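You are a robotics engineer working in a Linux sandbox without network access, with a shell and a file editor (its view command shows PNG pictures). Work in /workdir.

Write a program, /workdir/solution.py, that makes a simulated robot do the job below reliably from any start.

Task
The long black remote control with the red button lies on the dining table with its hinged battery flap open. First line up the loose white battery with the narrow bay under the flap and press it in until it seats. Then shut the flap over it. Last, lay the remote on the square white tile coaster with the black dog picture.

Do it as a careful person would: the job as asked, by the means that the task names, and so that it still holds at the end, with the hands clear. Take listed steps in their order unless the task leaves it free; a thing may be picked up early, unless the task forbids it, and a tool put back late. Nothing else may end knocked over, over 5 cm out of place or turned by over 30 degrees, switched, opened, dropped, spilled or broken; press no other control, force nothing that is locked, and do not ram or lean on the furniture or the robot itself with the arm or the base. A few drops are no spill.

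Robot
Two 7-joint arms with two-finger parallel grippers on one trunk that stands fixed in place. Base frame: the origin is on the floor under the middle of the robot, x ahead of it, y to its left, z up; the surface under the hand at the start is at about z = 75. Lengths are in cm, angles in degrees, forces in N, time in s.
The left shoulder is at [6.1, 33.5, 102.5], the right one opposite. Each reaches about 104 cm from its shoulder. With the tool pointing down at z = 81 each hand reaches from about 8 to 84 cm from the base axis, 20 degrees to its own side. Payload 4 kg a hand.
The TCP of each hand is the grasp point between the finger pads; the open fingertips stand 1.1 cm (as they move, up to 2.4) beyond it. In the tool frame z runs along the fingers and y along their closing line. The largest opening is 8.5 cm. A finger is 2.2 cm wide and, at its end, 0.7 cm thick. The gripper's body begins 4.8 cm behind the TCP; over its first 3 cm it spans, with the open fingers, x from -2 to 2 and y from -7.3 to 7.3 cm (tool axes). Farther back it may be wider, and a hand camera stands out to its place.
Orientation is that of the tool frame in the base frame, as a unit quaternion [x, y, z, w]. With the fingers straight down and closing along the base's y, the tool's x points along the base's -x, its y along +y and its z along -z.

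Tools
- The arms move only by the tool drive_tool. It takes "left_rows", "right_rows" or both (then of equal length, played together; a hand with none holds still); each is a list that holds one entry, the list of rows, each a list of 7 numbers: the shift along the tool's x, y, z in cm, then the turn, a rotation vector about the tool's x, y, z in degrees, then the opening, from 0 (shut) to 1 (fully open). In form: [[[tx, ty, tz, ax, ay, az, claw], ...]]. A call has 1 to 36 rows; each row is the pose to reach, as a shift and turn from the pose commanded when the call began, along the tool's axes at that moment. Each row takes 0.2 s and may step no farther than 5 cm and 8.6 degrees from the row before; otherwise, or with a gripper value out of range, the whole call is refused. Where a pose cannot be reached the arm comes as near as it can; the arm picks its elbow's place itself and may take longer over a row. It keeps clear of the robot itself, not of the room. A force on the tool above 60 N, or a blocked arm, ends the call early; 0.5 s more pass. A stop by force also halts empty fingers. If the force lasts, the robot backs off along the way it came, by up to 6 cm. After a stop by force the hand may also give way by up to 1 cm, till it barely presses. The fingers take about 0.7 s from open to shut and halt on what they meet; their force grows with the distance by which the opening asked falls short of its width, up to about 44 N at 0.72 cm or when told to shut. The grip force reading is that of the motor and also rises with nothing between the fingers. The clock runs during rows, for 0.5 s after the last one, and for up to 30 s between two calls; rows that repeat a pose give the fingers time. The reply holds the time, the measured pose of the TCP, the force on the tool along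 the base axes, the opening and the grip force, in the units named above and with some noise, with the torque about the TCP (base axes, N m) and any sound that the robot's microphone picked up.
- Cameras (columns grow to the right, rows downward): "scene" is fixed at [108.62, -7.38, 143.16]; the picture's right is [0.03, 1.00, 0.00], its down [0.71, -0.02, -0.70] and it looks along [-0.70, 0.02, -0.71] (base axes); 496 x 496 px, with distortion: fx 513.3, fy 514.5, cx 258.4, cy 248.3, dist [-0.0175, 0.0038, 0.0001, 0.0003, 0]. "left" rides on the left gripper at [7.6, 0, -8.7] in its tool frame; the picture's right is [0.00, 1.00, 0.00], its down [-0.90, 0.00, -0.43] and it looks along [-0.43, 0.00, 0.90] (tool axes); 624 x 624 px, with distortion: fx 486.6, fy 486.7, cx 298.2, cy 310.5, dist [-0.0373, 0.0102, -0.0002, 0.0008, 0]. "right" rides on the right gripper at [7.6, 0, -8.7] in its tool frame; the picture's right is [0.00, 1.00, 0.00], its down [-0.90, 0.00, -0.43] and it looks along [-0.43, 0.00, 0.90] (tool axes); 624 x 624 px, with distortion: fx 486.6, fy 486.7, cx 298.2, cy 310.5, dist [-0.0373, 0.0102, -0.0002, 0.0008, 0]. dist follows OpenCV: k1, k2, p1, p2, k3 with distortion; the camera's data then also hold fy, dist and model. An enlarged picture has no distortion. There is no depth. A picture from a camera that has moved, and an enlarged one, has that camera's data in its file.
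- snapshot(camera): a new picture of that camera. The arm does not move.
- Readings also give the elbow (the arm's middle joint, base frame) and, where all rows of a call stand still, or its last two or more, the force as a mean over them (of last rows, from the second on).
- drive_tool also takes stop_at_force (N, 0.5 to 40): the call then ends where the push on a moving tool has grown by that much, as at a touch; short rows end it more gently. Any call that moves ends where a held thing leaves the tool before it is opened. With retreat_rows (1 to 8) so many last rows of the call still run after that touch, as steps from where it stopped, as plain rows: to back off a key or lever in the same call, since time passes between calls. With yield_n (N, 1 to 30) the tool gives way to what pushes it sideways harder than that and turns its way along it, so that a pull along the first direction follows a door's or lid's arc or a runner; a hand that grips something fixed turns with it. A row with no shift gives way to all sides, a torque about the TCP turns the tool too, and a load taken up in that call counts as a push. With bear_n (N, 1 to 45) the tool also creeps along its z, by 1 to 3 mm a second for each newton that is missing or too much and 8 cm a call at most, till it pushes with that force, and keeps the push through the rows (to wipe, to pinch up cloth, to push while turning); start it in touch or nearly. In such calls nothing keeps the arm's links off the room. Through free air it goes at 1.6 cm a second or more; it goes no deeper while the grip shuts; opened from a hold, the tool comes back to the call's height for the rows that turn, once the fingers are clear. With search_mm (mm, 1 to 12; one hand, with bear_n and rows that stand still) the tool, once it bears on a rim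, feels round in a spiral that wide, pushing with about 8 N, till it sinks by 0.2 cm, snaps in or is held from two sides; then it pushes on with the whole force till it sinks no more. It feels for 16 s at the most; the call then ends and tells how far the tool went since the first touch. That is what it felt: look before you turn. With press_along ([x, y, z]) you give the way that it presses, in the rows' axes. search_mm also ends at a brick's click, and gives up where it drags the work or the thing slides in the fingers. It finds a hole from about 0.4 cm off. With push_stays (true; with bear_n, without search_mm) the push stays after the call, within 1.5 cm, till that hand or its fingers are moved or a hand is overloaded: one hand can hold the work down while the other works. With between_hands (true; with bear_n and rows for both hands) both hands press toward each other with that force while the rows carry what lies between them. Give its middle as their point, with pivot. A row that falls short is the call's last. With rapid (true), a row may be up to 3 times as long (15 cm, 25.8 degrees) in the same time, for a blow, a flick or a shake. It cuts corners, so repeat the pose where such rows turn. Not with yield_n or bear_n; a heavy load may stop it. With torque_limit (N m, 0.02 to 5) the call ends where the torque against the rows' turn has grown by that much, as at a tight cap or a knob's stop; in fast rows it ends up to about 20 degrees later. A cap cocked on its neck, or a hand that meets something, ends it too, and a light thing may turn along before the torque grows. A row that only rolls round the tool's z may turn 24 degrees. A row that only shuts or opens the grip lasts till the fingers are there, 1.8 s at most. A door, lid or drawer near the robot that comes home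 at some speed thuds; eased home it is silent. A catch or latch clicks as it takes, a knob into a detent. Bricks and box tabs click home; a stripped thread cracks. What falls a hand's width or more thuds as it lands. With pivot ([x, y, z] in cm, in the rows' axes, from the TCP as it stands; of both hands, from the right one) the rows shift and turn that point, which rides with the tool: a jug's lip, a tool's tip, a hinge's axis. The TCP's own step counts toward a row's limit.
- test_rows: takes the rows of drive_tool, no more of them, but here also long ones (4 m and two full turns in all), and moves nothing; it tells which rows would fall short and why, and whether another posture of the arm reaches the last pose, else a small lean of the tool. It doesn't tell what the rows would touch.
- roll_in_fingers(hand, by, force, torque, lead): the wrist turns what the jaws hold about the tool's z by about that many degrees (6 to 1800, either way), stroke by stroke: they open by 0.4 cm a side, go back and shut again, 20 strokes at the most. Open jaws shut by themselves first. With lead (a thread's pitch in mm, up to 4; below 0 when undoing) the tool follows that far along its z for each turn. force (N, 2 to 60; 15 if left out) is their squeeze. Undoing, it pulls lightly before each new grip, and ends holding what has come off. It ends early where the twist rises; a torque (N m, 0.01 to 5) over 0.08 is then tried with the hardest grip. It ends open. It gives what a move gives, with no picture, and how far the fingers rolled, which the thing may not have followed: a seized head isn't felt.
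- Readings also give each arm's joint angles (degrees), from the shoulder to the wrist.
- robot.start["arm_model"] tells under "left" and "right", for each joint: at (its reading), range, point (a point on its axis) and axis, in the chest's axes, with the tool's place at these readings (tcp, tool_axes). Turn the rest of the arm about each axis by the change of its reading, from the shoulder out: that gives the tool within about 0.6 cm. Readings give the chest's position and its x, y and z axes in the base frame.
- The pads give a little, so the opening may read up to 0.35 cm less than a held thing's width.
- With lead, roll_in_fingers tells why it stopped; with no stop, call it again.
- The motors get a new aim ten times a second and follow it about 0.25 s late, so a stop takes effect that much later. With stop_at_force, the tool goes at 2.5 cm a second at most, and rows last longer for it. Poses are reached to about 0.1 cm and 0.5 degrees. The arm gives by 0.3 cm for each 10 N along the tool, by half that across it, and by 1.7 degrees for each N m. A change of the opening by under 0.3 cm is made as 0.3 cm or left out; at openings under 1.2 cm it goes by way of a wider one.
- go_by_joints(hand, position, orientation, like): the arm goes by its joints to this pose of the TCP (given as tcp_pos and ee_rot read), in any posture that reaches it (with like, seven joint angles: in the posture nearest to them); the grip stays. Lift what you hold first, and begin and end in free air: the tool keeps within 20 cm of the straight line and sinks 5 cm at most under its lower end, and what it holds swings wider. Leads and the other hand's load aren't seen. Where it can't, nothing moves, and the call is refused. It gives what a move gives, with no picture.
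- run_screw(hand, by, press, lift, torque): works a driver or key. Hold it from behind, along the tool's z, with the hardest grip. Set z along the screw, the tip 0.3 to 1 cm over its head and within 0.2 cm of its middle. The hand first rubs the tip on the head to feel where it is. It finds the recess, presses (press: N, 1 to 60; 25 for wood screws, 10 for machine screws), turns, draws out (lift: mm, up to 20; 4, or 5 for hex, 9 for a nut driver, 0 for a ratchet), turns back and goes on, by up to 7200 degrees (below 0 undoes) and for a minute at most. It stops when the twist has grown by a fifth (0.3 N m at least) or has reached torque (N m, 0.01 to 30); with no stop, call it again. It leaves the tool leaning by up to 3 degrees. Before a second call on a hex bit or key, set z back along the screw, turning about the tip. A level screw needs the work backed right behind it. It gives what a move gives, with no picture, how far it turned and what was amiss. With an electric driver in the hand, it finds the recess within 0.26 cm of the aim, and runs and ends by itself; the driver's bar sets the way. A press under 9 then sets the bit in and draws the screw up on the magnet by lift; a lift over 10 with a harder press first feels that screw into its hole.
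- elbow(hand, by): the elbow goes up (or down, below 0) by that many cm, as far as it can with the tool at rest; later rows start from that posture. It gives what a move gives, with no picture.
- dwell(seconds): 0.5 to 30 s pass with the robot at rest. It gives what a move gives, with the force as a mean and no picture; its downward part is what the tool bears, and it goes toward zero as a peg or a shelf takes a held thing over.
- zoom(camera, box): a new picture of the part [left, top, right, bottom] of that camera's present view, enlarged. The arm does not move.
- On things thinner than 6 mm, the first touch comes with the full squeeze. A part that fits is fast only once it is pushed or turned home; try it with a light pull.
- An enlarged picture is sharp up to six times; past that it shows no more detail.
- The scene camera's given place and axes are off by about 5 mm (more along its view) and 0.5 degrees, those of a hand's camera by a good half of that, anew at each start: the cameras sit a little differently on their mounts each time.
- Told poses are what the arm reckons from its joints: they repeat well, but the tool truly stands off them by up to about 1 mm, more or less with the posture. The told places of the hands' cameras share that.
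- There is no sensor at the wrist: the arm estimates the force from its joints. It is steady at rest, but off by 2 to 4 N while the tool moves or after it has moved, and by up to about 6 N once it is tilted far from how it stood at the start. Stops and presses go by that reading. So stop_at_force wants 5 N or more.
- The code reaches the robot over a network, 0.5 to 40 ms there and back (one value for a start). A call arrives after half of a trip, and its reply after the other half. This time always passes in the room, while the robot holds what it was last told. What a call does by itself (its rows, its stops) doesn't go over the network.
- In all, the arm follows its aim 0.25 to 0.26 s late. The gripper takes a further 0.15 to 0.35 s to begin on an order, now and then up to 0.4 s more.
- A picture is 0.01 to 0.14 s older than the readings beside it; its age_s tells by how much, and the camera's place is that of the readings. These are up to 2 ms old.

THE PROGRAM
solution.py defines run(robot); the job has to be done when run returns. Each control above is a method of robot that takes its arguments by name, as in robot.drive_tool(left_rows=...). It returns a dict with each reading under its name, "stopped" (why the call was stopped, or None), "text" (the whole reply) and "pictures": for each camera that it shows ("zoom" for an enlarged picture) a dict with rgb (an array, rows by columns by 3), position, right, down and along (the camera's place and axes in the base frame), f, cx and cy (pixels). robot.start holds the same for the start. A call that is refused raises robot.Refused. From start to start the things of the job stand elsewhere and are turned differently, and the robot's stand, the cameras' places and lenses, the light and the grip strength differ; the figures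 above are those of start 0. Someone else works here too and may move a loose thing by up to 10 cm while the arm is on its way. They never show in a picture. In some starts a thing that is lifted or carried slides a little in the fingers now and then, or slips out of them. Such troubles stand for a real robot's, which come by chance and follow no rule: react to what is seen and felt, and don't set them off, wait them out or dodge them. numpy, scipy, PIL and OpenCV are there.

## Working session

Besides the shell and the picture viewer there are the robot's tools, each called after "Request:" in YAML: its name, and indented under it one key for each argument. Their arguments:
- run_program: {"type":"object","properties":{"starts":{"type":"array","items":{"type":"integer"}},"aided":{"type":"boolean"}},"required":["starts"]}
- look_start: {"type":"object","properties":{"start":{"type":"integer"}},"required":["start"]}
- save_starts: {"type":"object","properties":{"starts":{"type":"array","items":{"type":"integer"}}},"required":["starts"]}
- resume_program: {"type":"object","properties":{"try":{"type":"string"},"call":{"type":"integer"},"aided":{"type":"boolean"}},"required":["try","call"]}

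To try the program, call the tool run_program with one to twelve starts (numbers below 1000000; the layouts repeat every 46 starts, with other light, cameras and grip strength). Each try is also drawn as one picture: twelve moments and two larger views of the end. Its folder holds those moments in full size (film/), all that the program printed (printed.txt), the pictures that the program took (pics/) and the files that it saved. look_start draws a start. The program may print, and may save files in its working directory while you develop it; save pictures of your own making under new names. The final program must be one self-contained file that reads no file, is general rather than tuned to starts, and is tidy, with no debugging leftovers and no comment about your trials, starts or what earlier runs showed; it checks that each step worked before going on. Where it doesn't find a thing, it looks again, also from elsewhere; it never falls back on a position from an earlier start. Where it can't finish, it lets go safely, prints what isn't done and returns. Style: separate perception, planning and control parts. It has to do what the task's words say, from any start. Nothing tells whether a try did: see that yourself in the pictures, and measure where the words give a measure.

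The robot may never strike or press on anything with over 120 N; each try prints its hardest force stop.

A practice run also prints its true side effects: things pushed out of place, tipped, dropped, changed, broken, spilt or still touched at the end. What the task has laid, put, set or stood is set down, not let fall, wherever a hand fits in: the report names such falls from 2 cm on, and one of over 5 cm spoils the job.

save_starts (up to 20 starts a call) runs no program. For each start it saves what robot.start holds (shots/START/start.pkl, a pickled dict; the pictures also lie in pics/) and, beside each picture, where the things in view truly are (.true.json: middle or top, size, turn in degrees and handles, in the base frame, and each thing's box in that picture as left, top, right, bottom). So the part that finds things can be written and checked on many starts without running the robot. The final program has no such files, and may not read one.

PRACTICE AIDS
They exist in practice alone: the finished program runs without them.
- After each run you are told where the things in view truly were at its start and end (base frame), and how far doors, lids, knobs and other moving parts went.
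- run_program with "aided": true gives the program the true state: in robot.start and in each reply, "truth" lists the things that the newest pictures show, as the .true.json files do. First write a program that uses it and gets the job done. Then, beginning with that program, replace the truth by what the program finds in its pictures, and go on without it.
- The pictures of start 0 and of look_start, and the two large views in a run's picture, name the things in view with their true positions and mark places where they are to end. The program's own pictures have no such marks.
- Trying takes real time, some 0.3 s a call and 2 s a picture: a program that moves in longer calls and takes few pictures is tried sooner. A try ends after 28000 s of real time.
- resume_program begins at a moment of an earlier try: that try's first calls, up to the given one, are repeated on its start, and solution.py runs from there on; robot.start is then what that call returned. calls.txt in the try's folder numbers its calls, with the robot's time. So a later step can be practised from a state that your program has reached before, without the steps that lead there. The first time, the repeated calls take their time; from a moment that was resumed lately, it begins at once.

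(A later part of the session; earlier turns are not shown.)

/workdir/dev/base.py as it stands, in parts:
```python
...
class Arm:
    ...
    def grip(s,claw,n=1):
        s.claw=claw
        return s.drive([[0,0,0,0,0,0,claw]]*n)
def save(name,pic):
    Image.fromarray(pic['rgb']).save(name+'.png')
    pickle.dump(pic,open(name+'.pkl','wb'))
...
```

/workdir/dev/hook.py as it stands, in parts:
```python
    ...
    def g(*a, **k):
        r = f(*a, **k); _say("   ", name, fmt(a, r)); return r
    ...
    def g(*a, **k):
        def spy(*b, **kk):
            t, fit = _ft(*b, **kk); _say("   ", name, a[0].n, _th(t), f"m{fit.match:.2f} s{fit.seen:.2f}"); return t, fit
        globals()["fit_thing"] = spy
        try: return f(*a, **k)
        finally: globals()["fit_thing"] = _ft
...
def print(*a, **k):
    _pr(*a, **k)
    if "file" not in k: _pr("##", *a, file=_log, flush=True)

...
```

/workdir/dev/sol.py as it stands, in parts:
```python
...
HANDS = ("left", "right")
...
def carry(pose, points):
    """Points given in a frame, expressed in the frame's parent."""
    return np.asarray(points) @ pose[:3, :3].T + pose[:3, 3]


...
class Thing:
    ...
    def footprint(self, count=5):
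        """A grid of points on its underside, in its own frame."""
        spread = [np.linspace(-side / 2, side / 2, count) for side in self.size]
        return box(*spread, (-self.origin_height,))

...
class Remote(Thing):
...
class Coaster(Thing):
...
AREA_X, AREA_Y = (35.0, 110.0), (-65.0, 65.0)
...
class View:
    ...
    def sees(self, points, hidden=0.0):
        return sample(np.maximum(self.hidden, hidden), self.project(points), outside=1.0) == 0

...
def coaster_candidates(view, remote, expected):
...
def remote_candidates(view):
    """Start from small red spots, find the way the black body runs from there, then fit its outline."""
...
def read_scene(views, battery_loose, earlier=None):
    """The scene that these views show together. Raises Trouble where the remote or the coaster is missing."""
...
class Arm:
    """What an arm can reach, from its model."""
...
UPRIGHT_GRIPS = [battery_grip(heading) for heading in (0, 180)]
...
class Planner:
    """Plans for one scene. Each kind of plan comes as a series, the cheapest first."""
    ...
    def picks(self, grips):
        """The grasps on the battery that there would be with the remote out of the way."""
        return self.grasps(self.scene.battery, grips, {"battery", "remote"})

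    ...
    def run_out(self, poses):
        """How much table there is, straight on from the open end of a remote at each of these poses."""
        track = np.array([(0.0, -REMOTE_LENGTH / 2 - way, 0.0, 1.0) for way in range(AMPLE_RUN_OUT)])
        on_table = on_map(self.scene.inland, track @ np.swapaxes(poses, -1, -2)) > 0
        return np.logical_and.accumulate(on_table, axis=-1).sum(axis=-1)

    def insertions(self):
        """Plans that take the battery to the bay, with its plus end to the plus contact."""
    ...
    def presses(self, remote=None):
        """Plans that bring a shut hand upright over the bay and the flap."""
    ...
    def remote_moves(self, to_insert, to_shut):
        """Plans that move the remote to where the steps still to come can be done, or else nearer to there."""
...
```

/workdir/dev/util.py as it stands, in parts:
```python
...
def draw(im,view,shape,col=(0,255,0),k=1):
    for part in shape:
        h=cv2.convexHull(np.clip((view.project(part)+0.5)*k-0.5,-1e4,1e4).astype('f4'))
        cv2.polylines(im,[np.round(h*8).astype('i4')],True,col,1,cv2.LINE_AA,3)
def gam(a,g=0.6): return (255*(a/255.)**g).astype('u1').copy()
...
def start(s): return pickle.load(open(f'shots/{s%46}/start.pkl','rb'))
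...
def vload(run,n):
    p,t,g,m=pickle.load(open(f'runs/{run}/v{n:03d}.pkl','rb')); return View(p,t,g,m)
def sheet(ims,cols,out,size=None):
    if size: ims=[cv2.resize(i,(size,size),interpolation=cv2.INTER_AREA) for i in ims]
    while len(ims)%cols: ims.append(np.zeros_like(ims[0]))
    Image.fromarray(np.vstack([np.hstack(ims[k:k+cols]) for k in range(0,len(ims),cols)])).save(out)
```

```bash
cd /workdir; grep -n "read_scene\|^##\|^PLAN" runs/037_start2000/log.txt | cut -c1-260 | head -70
```

```text
13:    read_scene R[66.78, 7.91, 264.57, 0.0, 0.0, 0.0, 117.53] B[68.24, 14.81, 0.11, 0.0, 0.0, 0.0] C[55.0, -44.26, 30.55, 0.0, 0.0, 0.0] views [3, 4, 6, 7, 8]
14:PLAN left ('look', 0, 8, 0, 0) None [[68.6, 14.8, 86.0]]
22:## Moving the remote control with the left hand.
23:PLAN left ('body', 6.5, 90, 15) R[61.0, -3.0, 195.0, 0.0, 0.0, 0.0, 117.53] [[72.8, 7.3, 77.2], [72.8, 7.3, 79.7], [67.7, -0.8, 79.7], [62.6, -8.9, 79.7], [62.6, -8.9, 77.2]]
34:## Trouble: the thing slipped out of the fingers.
48:    read_scene R[66.92, 7.8, 263.91, 0.0, 0.0, 0.0, 119.79] B[68.27, 14.82, 0.32, 0.0, 0.0, 0.0] C[55.0, -44.26, 30.57, 0.0, 0.0, 0.0] views [13, 14, 15, 16, 17]
49:## Moving the remote control with the left hand.
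50:PLAN left ('body', 5.0, 90, 15) R[61.0, -3.0, 195.0, 0.0, 0.0, 0.0, 119.79] [[71.5, 7.3, 77.2], [71.5, 7.3, 79.7], [66.8, -0.1, 79.7], [62.2, -7.4, 79.7], [62.2, -7.4, 77.2]]
77:    read_scene R[61.13, -3.31, 194.58, 0.0, 0.0, 0.0, 117.67] B[68.24, 14.81, 0.03, 0.0, 0.0, 0.0] C[55.0, -44.26, 30.55, 0.0, 0.0, 0.0] views [20, 21, 22, 23, 24]
78:## Putting the battery into the bay with the left hand.
79:PLAN left ('battery', 180, 0, 0) None [[68.1, 15.0, 77.8], [68.1, 15.0, 79.3], [63.4, 10.7, 79.5], [58.6, 6.5, 79.7], [58.6, 6.5, 79.7], [59.4, 3.2, 78.1]]
99:## Trouble: the thing slipped out of the fingers.
113:    read_scene R[61.16, -3.34, 194.7, 0.0, 0.0, 0.0, 118.33] B[59.61, 3.49, 19.07, 0.4, 0.0, -3.08] C[55.0, -44.26, 30.57, 0.0, 0.0, 0.0] views [30, 31, 32, 33, 34]
114:## Moving the battery with the left hand.
115:PLAN left ('battery', 0, 0, np.float64(-15.0)) B[59.0, 17.0, 30.0, 0.0, 15.0, 0.0] [[59.3, 4.0, 78.1], [59.3, 4.0, 79.6], [59.1, 11.8, 79.6], [59.0, 17.0, 79.6], [59.0, 17.0, 77.8]]
142:    read_scene R[61.48, -4.16, 194.62, 0.0, 0.0, 0.0, 117.91] B[59.06, 17.42, 29.86, 0.0, 0.0, 0.0] C[55.0, -44.27, 30.55, 0.0, 0.0, 0.0] views [37, 38, 39, 40, 41]
143:PLAN left ('look', 0, 14, 0, 0) None [[64.6, 20.6, 86.0]]
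150:## Putting the battery into the bay with the left hand.
151:PLAN left ('battery', 180, 0, 0) None [[59.0, 17.2, 77.8], [59.0, 17.2, 79.3], [59.0, 11.4, 79.5], [58.9, 5.7, 79.7], [58.9, 5.7, 79.7], [59.8, 2.4, 78.1]]
166:## Trouble: the thing slipped out of the fingers.
180:    read_scene R[61.47, -4.17, 194.61, 0.0, 0.0, 0.0, 117.92] B[59.35, 14.78, 27.19, 0.0, 0.0, 0.0] C[55.0, -44.26, 30.53, 0.0, 0.0, 0.0] views [48, 49, 50, 51, 52]
181:PLAN left ('look', 0, 14, 0, 0) None [[65.0, 17.7, 86.0]]
188:## Putting the battery into the bay with the left hand.
189:PLAN left ('battery', 180, 0, 0) None [[59.2, 14.6, 77.8], [59.2, 14.6, 79.3], [59.1, 10.1, 79.5], [58.9, 5.7, 79.7], [58.9, 5.7, 79.7], [59.8, 2.4, 78.1]]
204:## Trouble: the thing slipped out of the fingers.
218:    read_scene R[61.5, -4.18, 194.62, 0.0, 0.0, 0.0, 118.01] B[59.55, 9.62, 21.63, 0.0, 0.0, 0.0] C[55.0, -44.26, 30.56, 0.0, 0.0, 0.0] views [59, 60, 61, 62, 63]
219:PLAN left ('look', 0, 14, 0, 0) None [[65.5, 12.0, 86.0]]
226:## Putting the battery into the bay with the left hand.
227:PLAN left ('battery', 180, 0, 0) None [[59.5, 9.4, 77.8], [59.5, 9.4, 79.3], [59.2, 7.5, 79.5], [58.9, 5.6, 79.7], [58.9, 5.6, 79.7], [59.8, 2.4, 78.1]]
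242:## Trouble: the thing slipped out of the fingers.
256:    read_scene R[61.55, -4.25, 194.63, 0.0, 0.0, 0.0, 117.85] None C[55.0, -44.26, 30.54, 0.0, 0.0, 0.0] views [70, 71, 72, 73, 74]
257:PLAN right ('press', -90) -90 [[62.1, -6.2, 88.2], [62.1, -6.2, 83.2], [60.3, 0.5, 83.4], [59.8, 2.6, 79.7], [59.9, 2.0, 79.2], [59.9, 2.0, 87.4]]
263:## Trouble: the battery is not in the bay.
276:    read_scene R[61.52, -4.24, 194.65, 0.0, 0.0, 0.0, 117.81] None C[55.0, -44.26, 30.57, 0.0, 0.0, 0.0] views [76, 77, 78, 79, 80]
277:## Trouble: the battery is not in sight.
296:    read_scene R[61.5, -4.24, 194.62, 0.0, 0.0, 0.0, 117.75] B[50.19, 40.94, 14.68, 0.0, 0.0, 0.0] C[56.32, -43.06, 30.73, 0.0, 0.0, 0.0] views [81, 82, 83, 84, 85, 86, 87, 88, 89]
297:PLAN left ('look', 0, 14, 0, 0) None [[56.4, 42.6, 86.0]]
305:## Putting the battery into the bay with the left hand.
306:PLAN left ('battery', 180, 0, 0) None [[50.2, 41.0, 77.8], [50.2, 41.0, 79.3], [54.5, 23.3, 79.5], [58.9, 5.6, 79.7], [58.9, 5.6, 79.7], [59.8, 2.3, 78.1]]
348:    read_scene R[61.48, -4.47, 194.54, 0.0, 0.0, 0.0, 118.02] None C[55.0, -44.26, 30.54, 0.0, 0.0, 0.0] views [98, 99, 100, 101, 102]
349:PLAN right ('press', -90) -90 [[62.0, -6.4, 88.2], [62.0, -6.4, 83.2], [60.2, 0.3, 83.4], [59.7, 2.4, 79.7], [59.9, 1.7, 79.2], [59.9, 1.7, 87.4]]
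355:## Shutting the flap with the right hand.
374:    read_scene R[61.54, -4.35, 194.33, 0.0, 0.0, 0.0, 0.0] None C[55.0, -44.26, 30.55, 0.0, 0.0, 0.0] views [104, 105, 106, 107, 108]
375:## Laying the remote control on the coaster with the right hand.
376:PLAN right ('body', 3.0, -90, 0) R[55.0, -44.26, 60.0, 0.8, 0.0, 0.0, 0.0] [[62.3, -7.3, 76.9], [62.3, -7.3, 80.2], [57.3, -25.0, 80.2], [52.4, -42.8, 80.2], [52.4, -42.8, 77.7]]
405:    read_scene R[55.0, -44.22, 60.69, 0.8, 0.0, 0.0, 71.51] None C[54.98, -44.22, 31.7, 0.0, 0.0, 0.0] views [111, 112, 113, 114, 115, 116]
406:## Moving the remote control with the right hand.
407:PLAN right ('body', 3.0, -90, 0) R[65.0, -27.0, 60.0, 0.0, 0.0, 0.0, 71.51] [[52.4, -42.8, 77.7], [52.4, -42.8, 80.2], [57.4, -34.1, 80.2], [62.4, -25.5, 80.2], [62.4, -25.5, 76.9]]
411:## Trouble: the remote control is not where it was.
424:    read_scene R[53.71, -45.21, 59.23, 0.8, 0.0, 0.0, 0.0] None C[54.98, -44.22, 31.73, 0.0, 0.0, 0.0] views [118, 119, 120, 121, 122]
425:## Moving the remote control with the right hand.
426:PLAN right ('body', 1.0, -90, 0) R[65.0, -25.0, 45.0, 0.0, 0.0, 0.0, 0.0] [[52.8, -44.7, 77.7], [52.8, -44.7, 80.2], [58.6, -34.5, 80.2], [64.3, -24.3, 80.2], [64.3, -24.3, 76.9]]
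430:## Trouble: the remote control is not where it was.
443:    read_scene R[54.29, -43.97, 59.03, 0.8, 0.0, 0.0, 11.87] None C[54.98, -44.22, 31.66, 0.0, 0.0, 0.0] views [124, 125, 126, 127, 128]
444:## Moving the remote control with the right hand.
445:PLAN right ('body', 1.0, -90, 15) R[65.0, -23.0, 45.0, 0.0, 0.0, 0.0, 11.87] [[53.1, -43.2, 78.0], [53.1, -43.2, 80.5], [58.5, -32.6, 80.5], [64.0, -22.0, 80.5], [64.0, -22.0, 77.2]]
452:## Trouble: the remote control is not where it was.
465:    read_scene R[53.71, -45.21, 59.24, 0.8, 0.0, 0.0, 0.0] None C[54.98, -44.21, 31.66, 0.0, 0.0, 0.0] views [131, 132, 133, 134, 135]
466:## Moving the remote control with the right hand.
467:PLAN right ('body', 5.0, -90, 0) R[65.0, -27.0, 45.0, 0.0, 0.0, 0.0, 0.0] [[49.4, -42.7, 77.7], [49.4, -42.7, 80.2], [55.4, -33.1, 80.2], [61.5, -23.5, 80.2], [61.5, -23.5, 76.9]]
471:## Trouble: the remote control is not where it was.
484:    read_scene R[53.71, -45.22, 59.14, 0.8, 0.0, 0.0, 0.0] None C[54.98, -44.22, 31.65, 0.0, 0.0, 0.0] views [137, 138, 139, 140, 141]
485:## Moving the remote control with the right hand.
486:PLAN right ('body', -2.3, -90, 0) R[65.0, -27.0, 45.0, 0.0, 0.0, 0.0, 0.0] [[55.7, -46.4, 77.7], [55.7, -46.4, 80.2], [61.2, -37.5, 80.2], [66.6, -28.6, 80.2], [66.6, -28.6, 76.9]]
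490:## Trouble: the remote control is not where it was.
503:    read_scene R[53.71, -45.22, 59.24, 0.8, 0.0, 0.0, 0.0] None C[54.98, -44.22, 31.72, 0.0, 0.0, 0.0] views [143, 144, 145, 146, 147]
504:## Moving the remote control with the right hand.
505:PLAN right ('body', 3.0, -90, 15) R[65.0, -25.0, 45.0, 0.0, 0.0, 0.0, 0.0] [[50.8, -43.5, 78.0], [50.8, -43.5, 80.5], [56.7, -33.0, 80.5], [62.6, -22.6, 80.5], [62.6, -22.6, 77.2]]
509:## Trouble: the remote control is not where it was.
522:    read_scene R[53.71, -45.22, 59.2, 0.8, 0.0, 0.0, 0.0] None C[54.98, -44.22, 31.75, 0.0, 0.0, 0.0] views [149, 150, 151, 152, 153]
```

```bash
cd /workdir; for s in 114 119; do echo == $s; grep -n "read_scene\|^##\|^PLAN" runs/037_start$s/log.txt | cut -c1-260; done; grep -n "j=" runs/037_start115/log.txt | head -6 | sed 's/err=.*tip/tip/'; grep -c go_by runs/037_start*/calls.txt
```

```text
== 114
13:    read_scene R[66.81, 8.2, 264.88, 0.0, 0.0, 0.0, 117.17] B[68.25, 15.1, 0.24, 0.0, 0.0, 0.0] C[55.26, -44.45, 30.9, 0.0, 0.0, 0.0] views [3, 4, 5, 6, 7]
14:PLAN left ('look', 0, 8, 0, 0) None [[68.7, 15.1, 86.0]]
22:## Moving the remote control with the left hand.
23:PLAN left ('body', 6.5, 90, 15) R[61.0, -3.0, 195.0, 0.0, 0.0, 0.0, 117.17] [[72.9, 7.7, 77.2], [72.9, 7.7, 79.7], [67.7, -0.6, 79.7], [62.6, -8.9, 79.7], [62.6, -8.9, 77.2]]
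50:    read_scene R[61.18, -3.17, 195.16, 0.0, 0.0, 0.0, 118.55] B[68.22, 15.09, 0.38, 0.0, 0.0, 0.0] C[55.26, -44.45, 30.88, 0.0, 0.0, 0.0] views [12, 13, 14, 15, 16]
51:## Putting the battery into the bay with the left hand.
52:PLAN left ('battery', 180, 0, 0) None [[68.1, 15.1, 77.8], [68.1, 15.1, 79.3], [63.3, 10.8, 79.5], [58.5, 6.6, 79.7], [58.5, 6.6, 79.7], [59.4, 3.4, 78.1]]
93:    read_scene R[61.11, -3.04, 195.52, 0.0, 0.0, 0.0, 122.48] None C[55.26, -44.45, 30.88, 0.0, 0.0, 0.0] views [23, 24, 25, 26, 27]
94:PLAN right ('press', -90) -90 [[61.6, -5.0, 88.2], [61.6, -5.0, 83.2], [59.8, 1.7, 83.4], [59.2, 3.7, 79.7], [59.4, 3.1, 79.2], [59.4, 3.1, 87.4]]
100:## Shutting the flap with the right hand.
119:    read_scene R[61.17, -2.89, 195.37, 0.0, 0.0, 0.0, 0.06] None C[55.26, -44.45, 30.89, 0.0, 0.0, 0.0] views [29, 30, 31, 32, 33]
120:## Laying the remote control on the coaster with the right hand.
121:PLAN right ('body', 1.0, -90, 0) R[55.26, -44.45, 150.0, 0.8, 0.0, 0.0, 0.06] [[61.4, -3.9, 76.9], [61.4, -3.9, 80.2], [58.1, -24.6, 80.2], [54.8, -45.3, 80.2], [54.8, -45.3, 77.7]]
150:    read_scene R[55.42, -44.07, 149.07, 0.8, 0.0, 0.0, 1.33] None C[56.41, -42.89, 31.0, 0.0, 0.0, 0.0] views [36, 37, 38, 39, 40, 41]
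151:## Laying the remote control on the coaster with the right hand.
152:PLAN right ('body', 1.0, -90, 0) R[56.41, -42.89, 150.0, 0.8, 0.0, 0.0, 1.33] [[54.9, -44.9, 77.7], [54.9, -44.9, 80.2], [55.4, -44.3, 80.2], [55.9, -43.8, 80.2], [55.9, -43.8, 77.7]]
180:    read_scene R[56.67, -42.63, 149.85, 0.8, 0.0, 0.0, 1.42] None C[56.46, -42.87, 30.87, 0.0, 0.0, 0.0] views [44, 45, 46, 47, 48, 49]
181:## Done: the battery is seated, the flap is shut and the remote control lies on the coaster.
== 119
13:    read_scene R[77.29, 1.23, 6.52, 0.0, 0.0, 0.0, 119.55] B[73.26, 15.08, -0.47, 0.0, 0.0, 0.0] C[64.72, -1.74, 11.75, 0.0, 0.0, 0.0] views [4, 5, 6, 7, 8]
14:PLAN left ('look', 180, 11, 180, 45) None [[63.0, 15.2, 83.2]]
23:## Moving the remote control with the left hand.
24:PLAN left ('body', 1.0, -90, 42) R[65.0, 29.0, 165.0, 0.0, 0.0, 0.0, 119.55] [[77.1, 3.3, 77.3], [77.1, 3.3, 79.8], [70.8, 15.1, 79.8], [64.5, 27.0, 79.8], [64.5, 27.0, 77.3]]
52:    read_scene R[64.98, 29.36, 165.54, 0.0, 0.0, 0.0, 116.58] B[73.16, 15.44, 0.25, 0.0, 0.0, 0.0] C[64.71, -1.77, 11.76, 0.0, 0.0, 0.0] views [13, 14, 15, 16, 17]
53:## Moving the remote control with the left hand.
54:PLAN left ('body', 3.0, 90, 0) R[67.0, 31.0, 255.0, 0.0, 0.0, 0.0, 116.58] [[64.2, 26.5, 76.9], [64.2, 26.5, 79.4], [67.1, 28.3, 79.4], [69.9, 30.2, 79.4], [69.9, 30.2, 76.9]]
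82:    read_scene R[66.37, 30.87, 254.59, 1.1, -3.31, -10.05, 99.33] B[73.14, 15.45, 0.4, 0.0, 0.0, 0.0] C[64.72, -1.77, 11.76, 0.0, 0.0, 0.0] views [20, 21, 22, 23, 24]
83:## Moving the remote control with the left hand.
84:PLAN left ('body', 1.0, 90, 0) R[67.0, 35.0, 255.0, 0.0, 0.0, 0.0, 99.33] [[67.5, 30.9, 77.9], [67.5, 30.9, 80.4], [67.7, 32.8, 80.4], [68.0, 34.7, 80.4], [68.0, 34.7, 76.9]]
92:## Trouble: the remote control is not where it was.
105:    read_scene R[67.19, 31.37, 255.36, 0.0, 0.0, 0.0, 115.71] B[73.17, 15.43, 0.18, 0.0, 0.0, 0.0] C[64.75, -1.25, 11.7, 0.0, 0.0, 0.0] views [27, 28, 29, 30, 31]
106:## Putting the battery into the bay with the left hand.
107:PLAN left ('battery', 180, 0, 0) None [[73.1, 15.1, 77.8], [73.1, 15.1, 79.3], [55.9, 26.3, 79.7], [57.4, 33.9, 79.7], [57.4, 33.9, 79.7], [60.6, 33.1, 78.1]]
149:    read_scene R[67.22, 31.32, 255.66, 0.0, 0.0, 0.0, 115.6] None C[64.7, -1.73, 11.71, 0.0, 0.0, 0.0] views [38, 39, 40, 41, 42]
150:PLAN left ('press', 90) 90 [[69.2, 30.8, 88.2], [69.2, 30.8, 83.2], [62.4, 32.5, 83.4], [60.4, 33.1, 79.7], [61.0, 32.9, 79.2], [61.0, 32.9, 87.4]]
156:## Shutting the flap with the left hand.
175:    read_scene R[66.99, 30.95, 256.76, 1.04, -2.5, -10.51, 0.0] None C[64.68, -1.75, 11.79, 0.0, 0.0, 0.0] views [44, 45, 46, 47, 48]
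176:## Laying the remote control on the coaster with the left hand.
177:PLAN left ('body', 1.0, 90, 15) R[64.68, -1.75, 260.0, 0.8, 0.0, 0.0, 0.0] [[67.7, 31.2, 78.1], [67.7, 31.2, 80.6], [66.5, 14.7, 80.6], [65.3, -1.9, 80.6], [65.3, -1.9, 78.0]]
208:    read_scene R[64.67, -1.56, 260.17, 0.8, 0.0, 0.0, 0.0] None C[64.74, -1.25, 10.89, 0.0, 0.0, 0.0] views [51, 52, 53, 54, 55, 56]
209:## Done: the battery is seated, the flap is shut and the remote control lies on the coaster.
1:  t=1.4 l n=4 {} p=[46.81, 27.46, 110.0] tip=33.90 j=[138, -43, 79, 82, 44, 103, 130] 
2:  t=11.6 l n=3 {} p=[55.01, 18.0, 114.99] tip=38.62 j=[39, 3, 13, 96, 21, 48, -36] 
4:  t=17.0 l n=24 {} p=[54.13, 36.21, 104.97] tip=28.73 j=[5, 21, 29, 84, -28, 77, -90] 
5:  t=18.5 l n=5 {} p=[54.01, 37.99, 103.95] tip=27.67 j=[3, 19, 30, 91, -33, 70, -93] 
7:  t=24.3 r n=24 {} p=[52.15, -15.88, 112.15] tip=35.83 j=[1, 9, -10, 89, -18, 61, 45] 
8:  t=27.1 r n=11 {} p=[55.0, -17.99, 114.95] tip=38.57 j=[29, 3, 2, 96, 22, 48, -36] 
runs/037_start114/calls.txt:0
runs/037_start115/calls.txt:2
runs/037_start116/calls.txt:1
runs/037_start117/calls.txt:1
runs/037_start119/calls.txt:2
runs/037_start2000/calls.txt:0
runs/037_start2012/calls.txt:1
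runs/037_start2026/calls.txt:0
```

```bash
cd /workdir; sed -n 376,412p runs/037_start2000/log.txt | sed 's/ j=\[[^]]*\]//' | cut -c1-230; cat > dev/t_b.py <<'EOF'
from util import *
run='037_start2000'
R=Remote(54.9,-44.1,60,0.8,flap=0); C=Coaster(56.3,-43.1,121)
ims=[]
for n in [111,112,113,114,115,116,117,118]:
    v=vload(run,n); im=gam(v.rgb); draw(im,v,R.shape); draw(im,v,C.shape,(0,0,255)); ims.append(im)
    print(n,v.slack,v.origin.round(1),[(round(r.x,1),round(r.y,1),round(r.yaw),round(r.flap),round(f.match,2),round(f.seen,2)) for r,f in remote_candidates(v)], [(round(c.x,1),round(c.y,1),round(f.match,2),round(f.seen,2)) for c,f in coaster_candidates(v,R,C)])
sheet(ims,4,'/tmp/a.png',480)
EOF
python3 dev/t_b.py
```

```text
PLAN right ('body', 3.0, -90, 0) R[55.0, -44.26, 60.0, 0.8, 0.0, 0.0, 0.0] [[62.3, -7.3, 76.9], [62.3, -7.3, 80.2], [57.3, -25.0, 80.2], [52.4, -42.8, 80.2], [52.4, -42.8, 77.7]]
  t=728.8 r n=24 {} p=[58.67, -20.58, 99.46] err=[-0.01 -0.05  0.01] 0.2 F=[0.3, 0.4, -0.2] gap=8.51 g=0.0 tip=23.26 
  t=733.5 r n=21 {} p=[62.18, -7.22, 85.95] err=[-0.1   0.04  0.03] 0.3 F=[0.5, 0.0, -0.9] gap=8.51 g=0.1 tip=9.83 
  look 109 right {'ontrol': ([61.5, -4.2, 76.0], -166.0, 0), 'y flap': -0.0, 'oaster': ([56.3, -43.1, 75.4], 121.0, 0), 'attery': ([59.9, 1.9, 76.1], -166.0, 3)} [ 7.67  0.02 -8.77]
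    refind_remote 109 R[61.41, -4.11, 194.29, 0.0, 0.0, 0.0, -0.24] m0.80 s0.72
  t=735.5 r n=7 {} p=[62.22, -7.04, 80.88] err=[ 0.07 -0.02 -0.04] 0.2 F=[0.8, 0.6, -0.5] gap=8.51 g=0.0 tip=4.76 
  look 110 right {'ontrol': ([61.5, -4.2, 76.0], -166.0, 0), 'y flap': -0.0, 'oaster': ([56.3, -43.1, 75.4], 121.0, 0), 'attery': ([59.9, 1.9, 76.1], -166.0, 3)} [ 7.68  0.02 -8.77]
    refind_remote 110 R[61.38, -4.13, 194.18, 0.0, 0.0, 0.0, -0.49] m0.50 s0.69
  t=738.7 r n=13 {'stop_at_force': 8} p=[62.12, -6.98, 76.9] err=[ 0.01  0.05 -0.02] 0.5 F=[0.8, -0.2, 0.0] gap=8.51 g=0.1 tip=0.77 
  t=740.0 r n=2 {} p=[62.12, -6.98, 76.92] err=[0.   0.   0.02] 0.1 F=[0.4, -0.6, 0.9] gap=7.2 g=26.4 tip=0.32 
  t=745.4 r n=24 {} p=[56.83, -27.13, 80.22] err=[ 0.07 -0.03  0.  ] 0.3 F=[0.5, 0.1, -1.6] gap=7.2 g=27.0 tip=3.65 
  t=749.3 r n=17 {} p=[52.38, -42.76, 80.27] err=[-0.02  0.    0.05] 0.3 F=[0.5, 0.0, -1.3] gap=7.2 g=26.6 tip=3.70 
  t=754.1 r n=24 {'stop_at_force': 9} p=[52.43, -42.74, 77.73] err=[0.05 0.02 0.69] 0.5 F=[0.7, -1.0, -0.7] gap=7.2 g=26.4 tip=1.13 ["stopped in row 21 (right hand): the force on the tool changed by as much as was asked; the comma
  t=755.4 r n=2 {} p=[52.44, -42.75, 77.72] err=[ 0.01 -0.01 -0.01] 0.5 F=[1.3, -1.3, -0.3] gap=8.51 g=0.1 tip=1.61 
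  t=757.5 r n=8 {} p=[52.38, -42.77, 80.72] err=[-0.07 -0.02  0.  ] 0.0 F=[0.4, -1.0, -1.0] gap=8.51 g=0.1 tip=4.61 
  t=759.6 r n=8 {} p=[52.37, -42.79, 86.72] err=[-0.03 -0.01  0.  ] 0.0 F=[0.8, -0.2, -0.8] gap=8.51 g=0.1 tip=10.61 
  t=761.2 r n=5 {} p=[52.34, -42.74, 96.0] err=[-0.03  0.05  0.  ] 0.4 F=[-0.4, -0.2, -0.6] gap=8.51 g=0.1 tip=19.89 
  look 111 right {'ontrol': ([54.9, -44.1, 76.8], 60.0, 0), 'y flap': -0.0, 'oaster': ([56.3, -43.1, 75.4], 121.0, 0), 'attery': ([60.3, -47.4, 76.9], 60.0, 3)} [ 7.56 -0.08 -8.77]
  t=764.1 r n=12 {} p=[55.01, -17.95, 114.98] err=[ 0.01  0.05 -0.02] 0.4 F=[0.5, -1.7, 0.5] gap=8.51 g=0.2 tip=38.60 
  look 112 right {'ontrol': ([54.9, -44.1, 76.8], 60.0, 0), 'y flap': -0.0, 'oaster': ([56.3, -43.1, 75.4], 121.0, 0)} [ 7.65 -0.04 -8.77]
  t=769.5 r n=24 {} p=[54.02, -36.27, 104.97] err=[-0.07 -0.01  0.02] 0.3 F=[0.7, -0.7, -0.3] gap=8.51 g=0.1 tip=28.71 
  t=771.0 r n=5 {} p=[53.96, -37.98, 103.96] err=[-0.04  0.02 -0.04] 0.2 F=[0.7, -1.3, -0.6] gap=8.51 g=0.1 tip=27.69 
  look 113 right {'ontrol': ([54.9, -44.1, 76.8], 60.0, 0), 'y flap': -0.0, 'oaster': ([56.3, -43.1, 75.4], 121.0, 0), 'attery': ([60.3, -47.4, 76.9], 60.0, 3)} [ 7.57  0.04 -8.76]
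  t=776.4 l n=24 {} p=[55.0, 18.91, 114.53] err=[ 0.05 -0.    0.03] 0.2 F=[-1.0, -2.0, 0.0] gap=8.51 g=0.2 tip=38.17 
  t=777.8 l n=4 {} p=[54.92, 17.99, 115.01] err=[-0.08 -0.01  0.01] 0.3 F=[-0.9, -2.6, -1.6] gap=8.51 g=0.0 tip=38.63 
  look 114 left {'ontrol': ([54.9, -44.1, 76.8], 60.0, 0), 'y flap': -0.0, 'oaster': ([56.3, -43.1, 75.4], 121.0, 0), 'attery': ([60.3, -47.4, 76.9], 60.0, 3)} [ 7.61 -0.11 -8.56]
  t=783.1 l n=24 {} p=[54.09, 37.14, 104.51] err=[0.05 0.05 0.01] 0.5 F=[0.4, -1.8, -0.1] gap=8.51 g=0.0 tip=28.22 
  t=784.5 l n=4 {} p=[53.95, 37.99, 104.01] err=[-0.05 -0.01  0.01] 0.3 F=[-0.9, -1.3, -0.5] gap=8.51 g=0.0 tip=27.73 
  look 115 left {'ontrol': ([54.9, -44.1, 76.8], 60.0, 0), 'y flap': -0.0, 'oaster': ([56.3, -43.1, 75.4], 121.0, 0), 'attery': ([60.3, -47.4, 76.9], 60.0, 3)} [ 7.73  0.09 -8.59]
    read_scene R[55.0, -44.22, 60.69, 0.8, 0.0, 0.0, 71.51] None C[54.98, -44.22, 31.7, 0.0, 0.0, 0.0] views [111, 112, 113, 114, 115, 116]
## Moving the remote control with the right hand.
PLAN right ('body', 3.0, -90, 0) R[65.0, -27.0, 60.0, 0.0, 0.0, 0.0, 71.51] [[52.4, -42.8, 77.7], [52.4, -42.8, 80.2], [57.4, -34.1, 80.2], [62.4, -25.5, 80.2], [62.4, -25.5, 76.9]]
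  t=819.5 r n=22 {} p=[52.36, -42.7, 86.66] err=[-0.02  0.05 -0.06] 0.4 F=[1.0, -0.5, 0.0] gap=8.51 g=0.1 tip=10.55 
  look 117 right {'ontrol': ([54.9, -44.1, 76.8], 60.0, 0), 'y flap': -0.0, 'oaster': ([56.3, -43.1, 75.4], 121.0, 0), 'attery': ([60.3, -47.4, 76.9], 60.0, 3)} [ 7.56 -0.05 -8.76]
    refind_remote 117 R[54.99, -44.19, 60.83, 0.8, 0.0, 0.0, 71.42] m0.20 s0.73
## Trouble: the remote control is not where it was.
  t=821.1 r n=5 {} p=[52.37, -42.73, 96.07] err=[ 0.01 -0.03  0.07] 0.1 F=[0.4, 0.2, -0.9] gap=8.51 g=0.0 tip=19.97 
111 0.3 [ 59.  -46.6 104.7] [(54.7, -44.1, 60, 10, 0.68, 0.8), (54.7, -44.1, 60, 6, 0.69, 0.81)] [(56.3, -43.3, 0.68, 0.42)]
112 0.3 [ 55.7 -17.9 126.5] [] []
113 0.3 [ 47.3 -45.9 109.2] [] []
114 0.3 [ 55.9  18.1 126.9] [] []
115 0.3 [ 47.   46.2 109.1] [] []
116 1.0 [106.9  -3.6 156.7] [(53.1, -45.7, 59, 117, 0.45, 1.0), (53.1, -45.7, 59, 75, 0.5, 1.0), (53.1, -45.7, 59, 26, 0.72, 1.0), (53.2, -45.7, 59, 0, 0.84, 1.0)] []
117 0.3 [ 59.1 -46.4  95.3] [] [(56.3, -43.3, 0.7, 0.39), (56.3, -43.3, 0.7, 0.39)]
118 0.3 [ 55.8 -17.9 126.6] [] []
```

View /tmp/a.png

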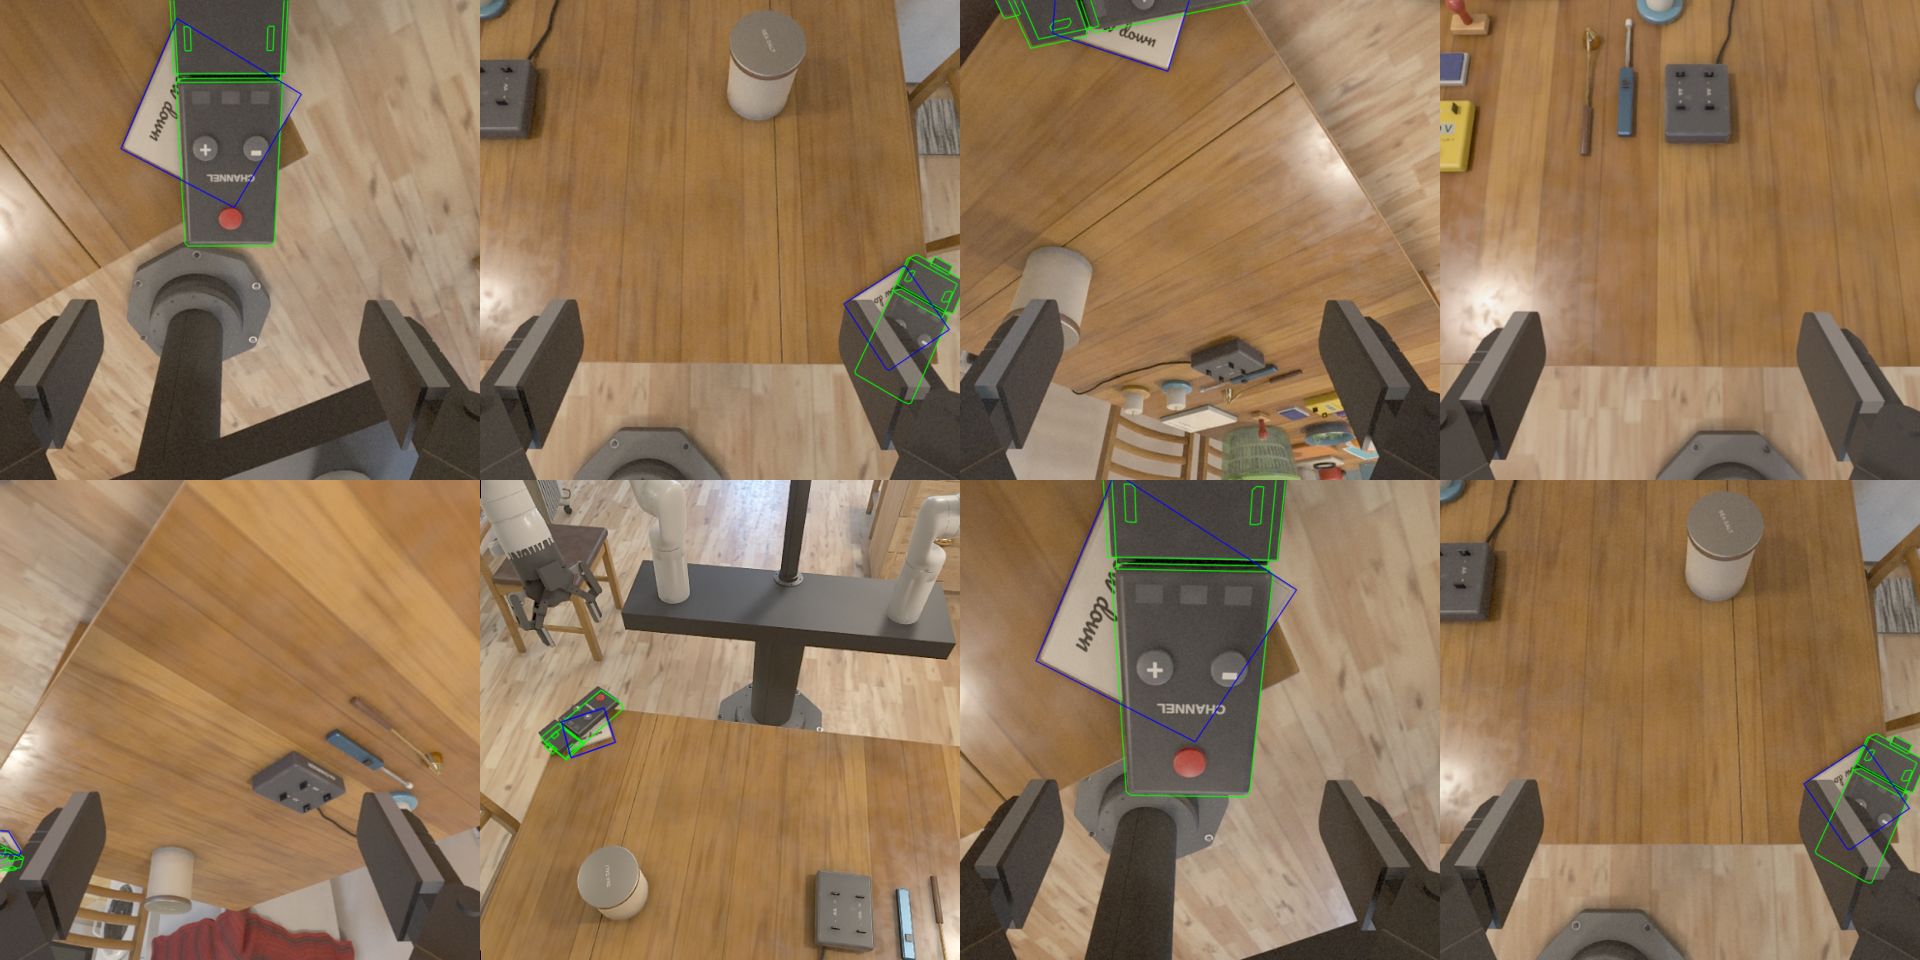

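```bash
cd /workdir; cat > dev/t_c.py <<'EOF'
from util import *
run='037_start119'
R=Remote(67.2,31.2,255.4,0,flap=118)
ims=[]
vs=[vload(run,n) for n in [20,21,22,23,24]]
for v in vs:
    im=gam(v.rgb); draw(im,v,R.shape); ims.append(im)
    print(v.slack,v.origin.round(1),v.sees(carry(R.pose,R.footprint())).mean(),[(round(r.x,1),round(r.y,1),round(r.yaw),round(r.flap),round(f.match,2),round(f.seen,2)) for r,f in remote_candidates(v)])
sheet(ims,3,'/tmp/a.png',560)
EOF
python3 dev/t_c.py; grep "look 2[0-3]" runs/037_start119/log.txt | cut -c1-200
```

```text
0.3 [ 55.6  18.1 126.9] 0.96 [(67.2, 31.4, 255, 116, 0.85, 0.96), (67.2, 31.4, 255, 75, 0.7, 0.96), (67.2, 31.4, 255, 42, 0.74, 0.9), (67.2, 31.4, 255, 0, 0.75, 0.91)]
0.3 [ 47.2  46.  109.5] 1.0 [(67.1, 30.6, 255, 117, 0.83, 1.0), (67.1, 30.6, 255, 75, 0.67, 1.0), (67.1, 30.6, 255, 36, 0.61, 1.0), (67.1, 30.6, 255, 10, 0.57, 1.0)]
0.3 [ 55.6 -18.  126.6] 0.0 []
0.3 [ 47.3 -46.  109.3] 0.36 []
1.0 [113.2   9.6 141. ] 0.64 [(67.6, 30.4, 256, 118, 0.78, 0.57), (67.6, 30.4, 256, 75, 0.5, 0.55), (67.6, 30.4, 256, 35, 0.51, 0.56), (67.6, 30.4, 256, 0, 0.6, 0.62)]
  look 20 left {'ontrol': ([67.3, 30.9, 76.0], -105.0, 0), 'y flap': 118.1, 'oaster': ([64.7, -1.7, 75.4], -168.0, 0), 'attery': ([73.1, 15.0, 75.7], 180.0, 0)} [ 7.51 -0.05 -8.64]
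  look 21 left {'ontrol': ([67.3, 30.9, 76.0], -105.0, 0), 'y flap': 118.1, 'oaster': ([64.7, -1.7, 75.4], -168.0, 0), 'attery': ([73.1, 15.0, 75.7], 180.0, 0)} [ 7.73 -0.   -8.63]
  look 22 right {'ontrol': ([67.3, 30.9, 76.0], -105.0, 0), 'y flap': 118.1, 'oaster': ([64.7, -1.7, 75.4], -168.0, 0), 'attery': ([73.1, 15.0, 75.7], 180.0, 0)} [ 7.65 -0.03 -8.78]
  look 23 right {'ontrol': ([67.3, 30.9, 76.0], -105.0, 0), 'y flap': 118.1, 'oaster': ([64.7, -1.7, 75.4], -168.0, 0), 'attery': ([73.1, 15.0, 75.7], 180.0, 0)} [ 7.63  0.05 -8.78]
```

View /tmp/a.png

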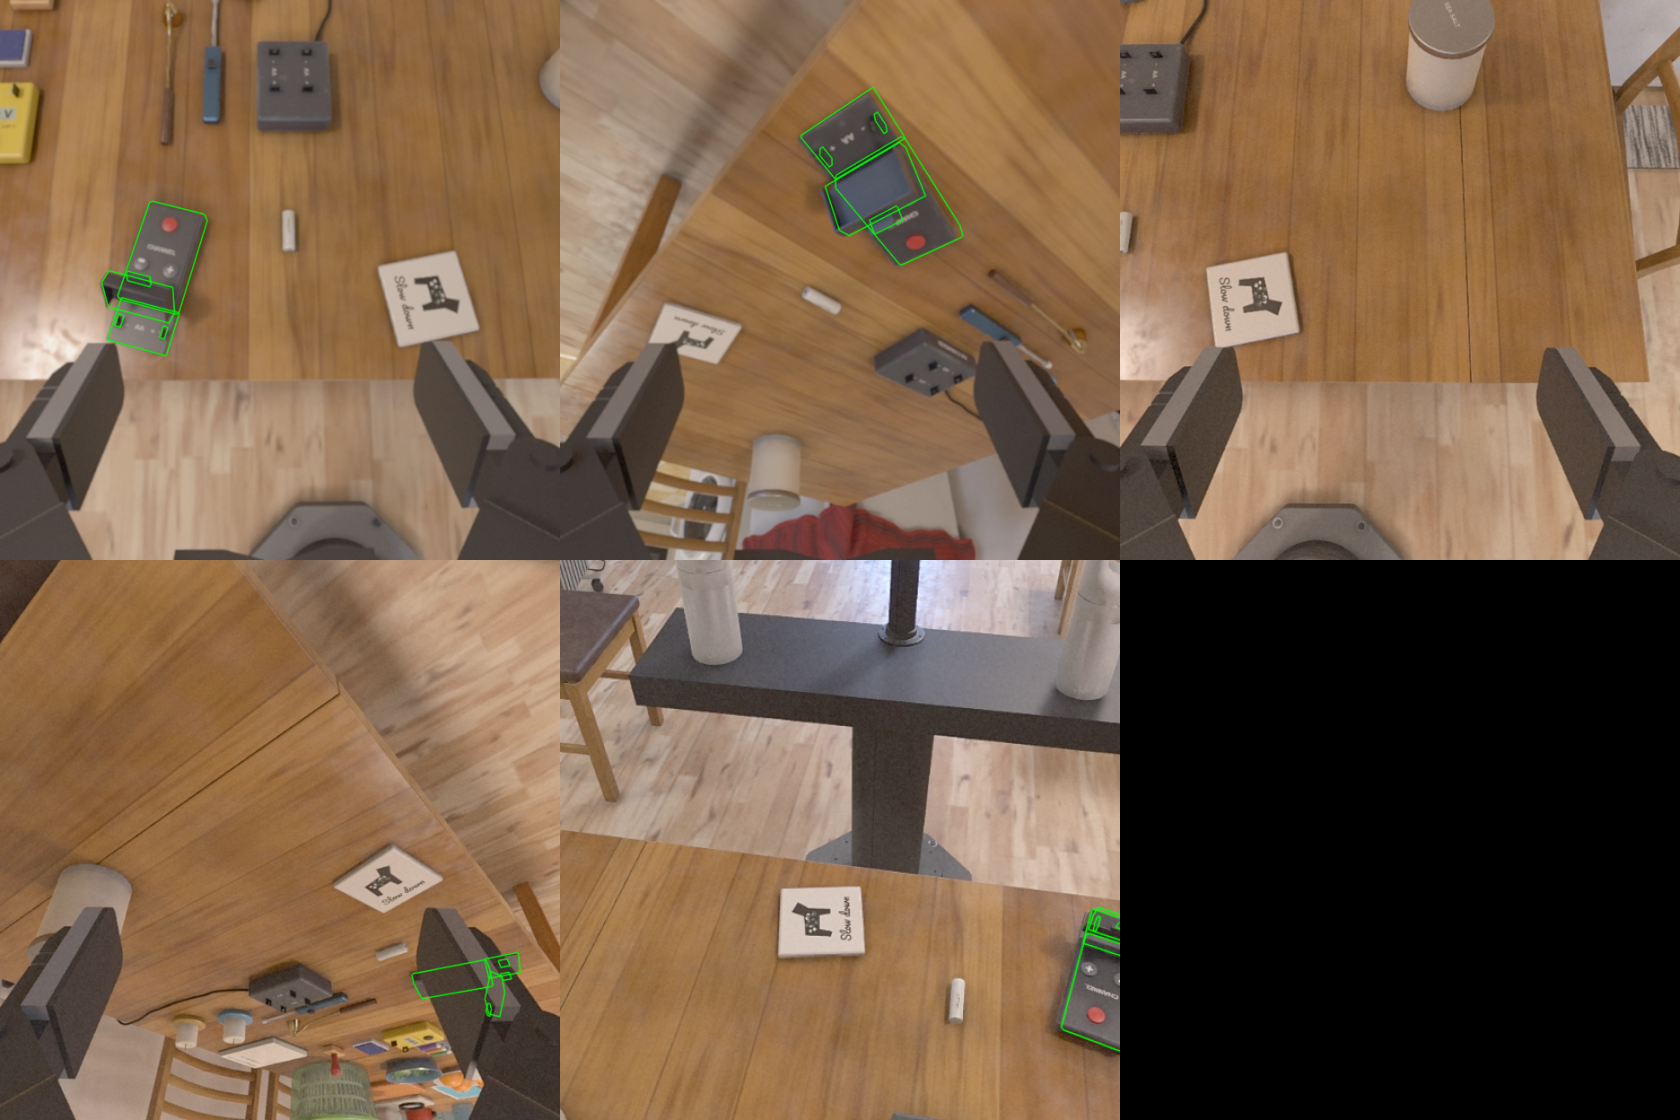

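```bash
cd /workdir; cat > dev/t_d.py <<'EOF'
from util import *
run='037_start119'
d=start(119); arms=[Arm(d,h) for h in HANDS]
def th(t): return t and type(t).__name__[0] + str([round(float(v), 1) for v in t.__dict__.values()])
for ns in ([4,5,6,7,8],[13,14,15,16,17]):
    sc=read_scene([vload(run,n) for n in ns],True)
    sc=replace(sc,battery=replace(sc.battery,yaw=0.0))
    pl=Planner(arms,sc,Counter(),0.5)
    print(th(sc.remote),'runout',pl.run_out(sc.remote.pose),'ins',[(p.arm.name,p.grip.name) for p in pl.insertions()],'press',len(pl.presses()),'picks',[(a.name,g.name) for _,a,g in pl.picks(UPRIGHT_GRIPS)])
    for p in itertools.islice(pl.remote_moves(True,True),6): print('  ',p.arm.name,p.grip.name,th(p.goal),pl.run_out(p.goal.pose))
    im=np.zeros(sc.inland.shape+(3,),'u1'); im[sc.inland>0]=(120,90,50)
    for pts,col in ((sc.clutter,(255,0,0)),(pl.trees['remote'].data,(0,255,0)),(pl.trees['battery'].data,(255,255,255)),(pl.trees['coaster'].data,(0,0,255))):
        ij=np.round(pts[:,:2]-(AREA_X[0],AREA_Y[0])).astype(int); im[ij[:,0].clip(0,74),ij[:,1].clip(0,129)]=col
    Image.fromarray(cv2.resize(im[::-1,::-1],None,fx=6,fy=6,interpolation=0)).save(f'/tmp/m{ns[0]}.png')
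a=np.vstack([np.array(Image.open(f'/tmp/m{k}.png')) for k in (4,13)]); Image.fromarray(a).save('/tmp/a.png')
EOF
python3 dev/t_d.py; sed -n 52,56p runs/037_start119/log.txt | cut -c1-250; grep -c refused runs/037_start*/log.txt
```

```text
R[77.3, 1.2, 6.5, 0.0, 0.0, 0.0, 119.6] runout 30 ins [] press 0 picks [('left', ('battery', 0, 0, 0))]
   left ('body', 1.0, -90, 42) R[63.0, 31.0, 15.0, 0.0, 0.0, 0.0, 119.6] 30
   left ('body', 1.0, -90, 42) R[61.0, 27.0, 15.0, 0.0, 0.0, 0.0, 119.6] 30
   left ('body', 1.0, -90, 42) R[65.0, 31.0, 15.0, 0.0, 0.0, 0.0, 119.6] 30
   left ('body', 3.0, -90, 42) R[63.0, 31.0, 15.0, 0.0, 0.0, 0.0, 119.6] 30
   left ('body', 1.0, -90, 42) R[65.0, 33.0, 15.0, 0.0, 0.0, 0.0, 119.6] 30
   left ('body', 3.0, -90, 42) R[61.0, 27.0, 15.0, 0.0, 0.0, 0.0, 119.6] 30
R[65.0, 29.4, 165.5, 0.0, 0.0, 0.0, 116.6] runout 17 ins [] press 2 picks [('left', ('battery', 0, 0, 0))]
   left ('body', 3.0, -90, 0) R[63.0, 31.0, 15.0, 0.0, 0.0, 0.0, 116.6] 30
   left ('body', 3.0, -90, 0) R[65.0, 33.0, 15.0, 0.0, 0.0, 0.0, 116.6] 30
   left ('body', 3.0, -90, 0) R[65.0, 31.0, 15.0, 0.0, 0.0, 0.0, 116.6] 30
   left ('body', 3.0, -90, 0) R[63.0, 33.0, 15.0, 0.0, 0.0, 0.0, 116.6] 30
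   left ('body', 1.0, -90, 15) R[63.0, 31.0, 15.0, 0.0, 0.0, 0.0, 116.6] 30
   left ('body', 5.0, -90, 0) R[63.0, 31.0, 15.0, 0.0, 0.0, 0.0, 116.6] 30
    read_scene R[64.98, 29.36, 165.54, 0.0, 0.0, 0.0, 116.58] B[73.16, 15.44, 0.25, 0.0, 0.0, 0.0] C[64.71, -1.77, 11.76, 0.0, 0.0, 0.0] views [13, 14, 15, 16, 17]
## Moving the remote control with the left hand.
PLAN left ('body', 3.0, 90, 0) R[67.0, 31.0, 255.0, 0.0, 0.0, 0.0, 116.58] [[64.2, 26.5, 76.9], [64.2, 26.5, 79.4], [67.1, 28.3, 79.4], [69.9, 30.2, 79.4], [69.9, 30.2, 76.9]]
  t=166.6 l n=24 {} p=[59.79, 31.44, 99.41] err=[ 0.    0.01 -0.04] 0.2 F=[-0.2, -0.1, 2.0] gap=8.51 g=0.2 tip=23.21 j=[4, 41, 4, 56, -2, 92, 3] 
  t=171.3 l n=21 {} p=[64.21, 26.43, 85.92] err=[-0.02 -0.02  0.  ] 0.3 F=[0.3, 0.3, 0.4] gap=8.51 g=0.1 tip=9.81 j=[-2, 48, -17, 70, 14, 64, 89] 
runs/037_start114/log.txt:0
runs/037_start115/log.txt:0
runs/037_start116/log.txt:0
runs/037_start117/log.txt:0
runs/037_start119/log.txt:0
runs/037_start2000/log.txt:0
runs/037_start2012/log.txt:0
runs/037_start2026/log.txt:0
```

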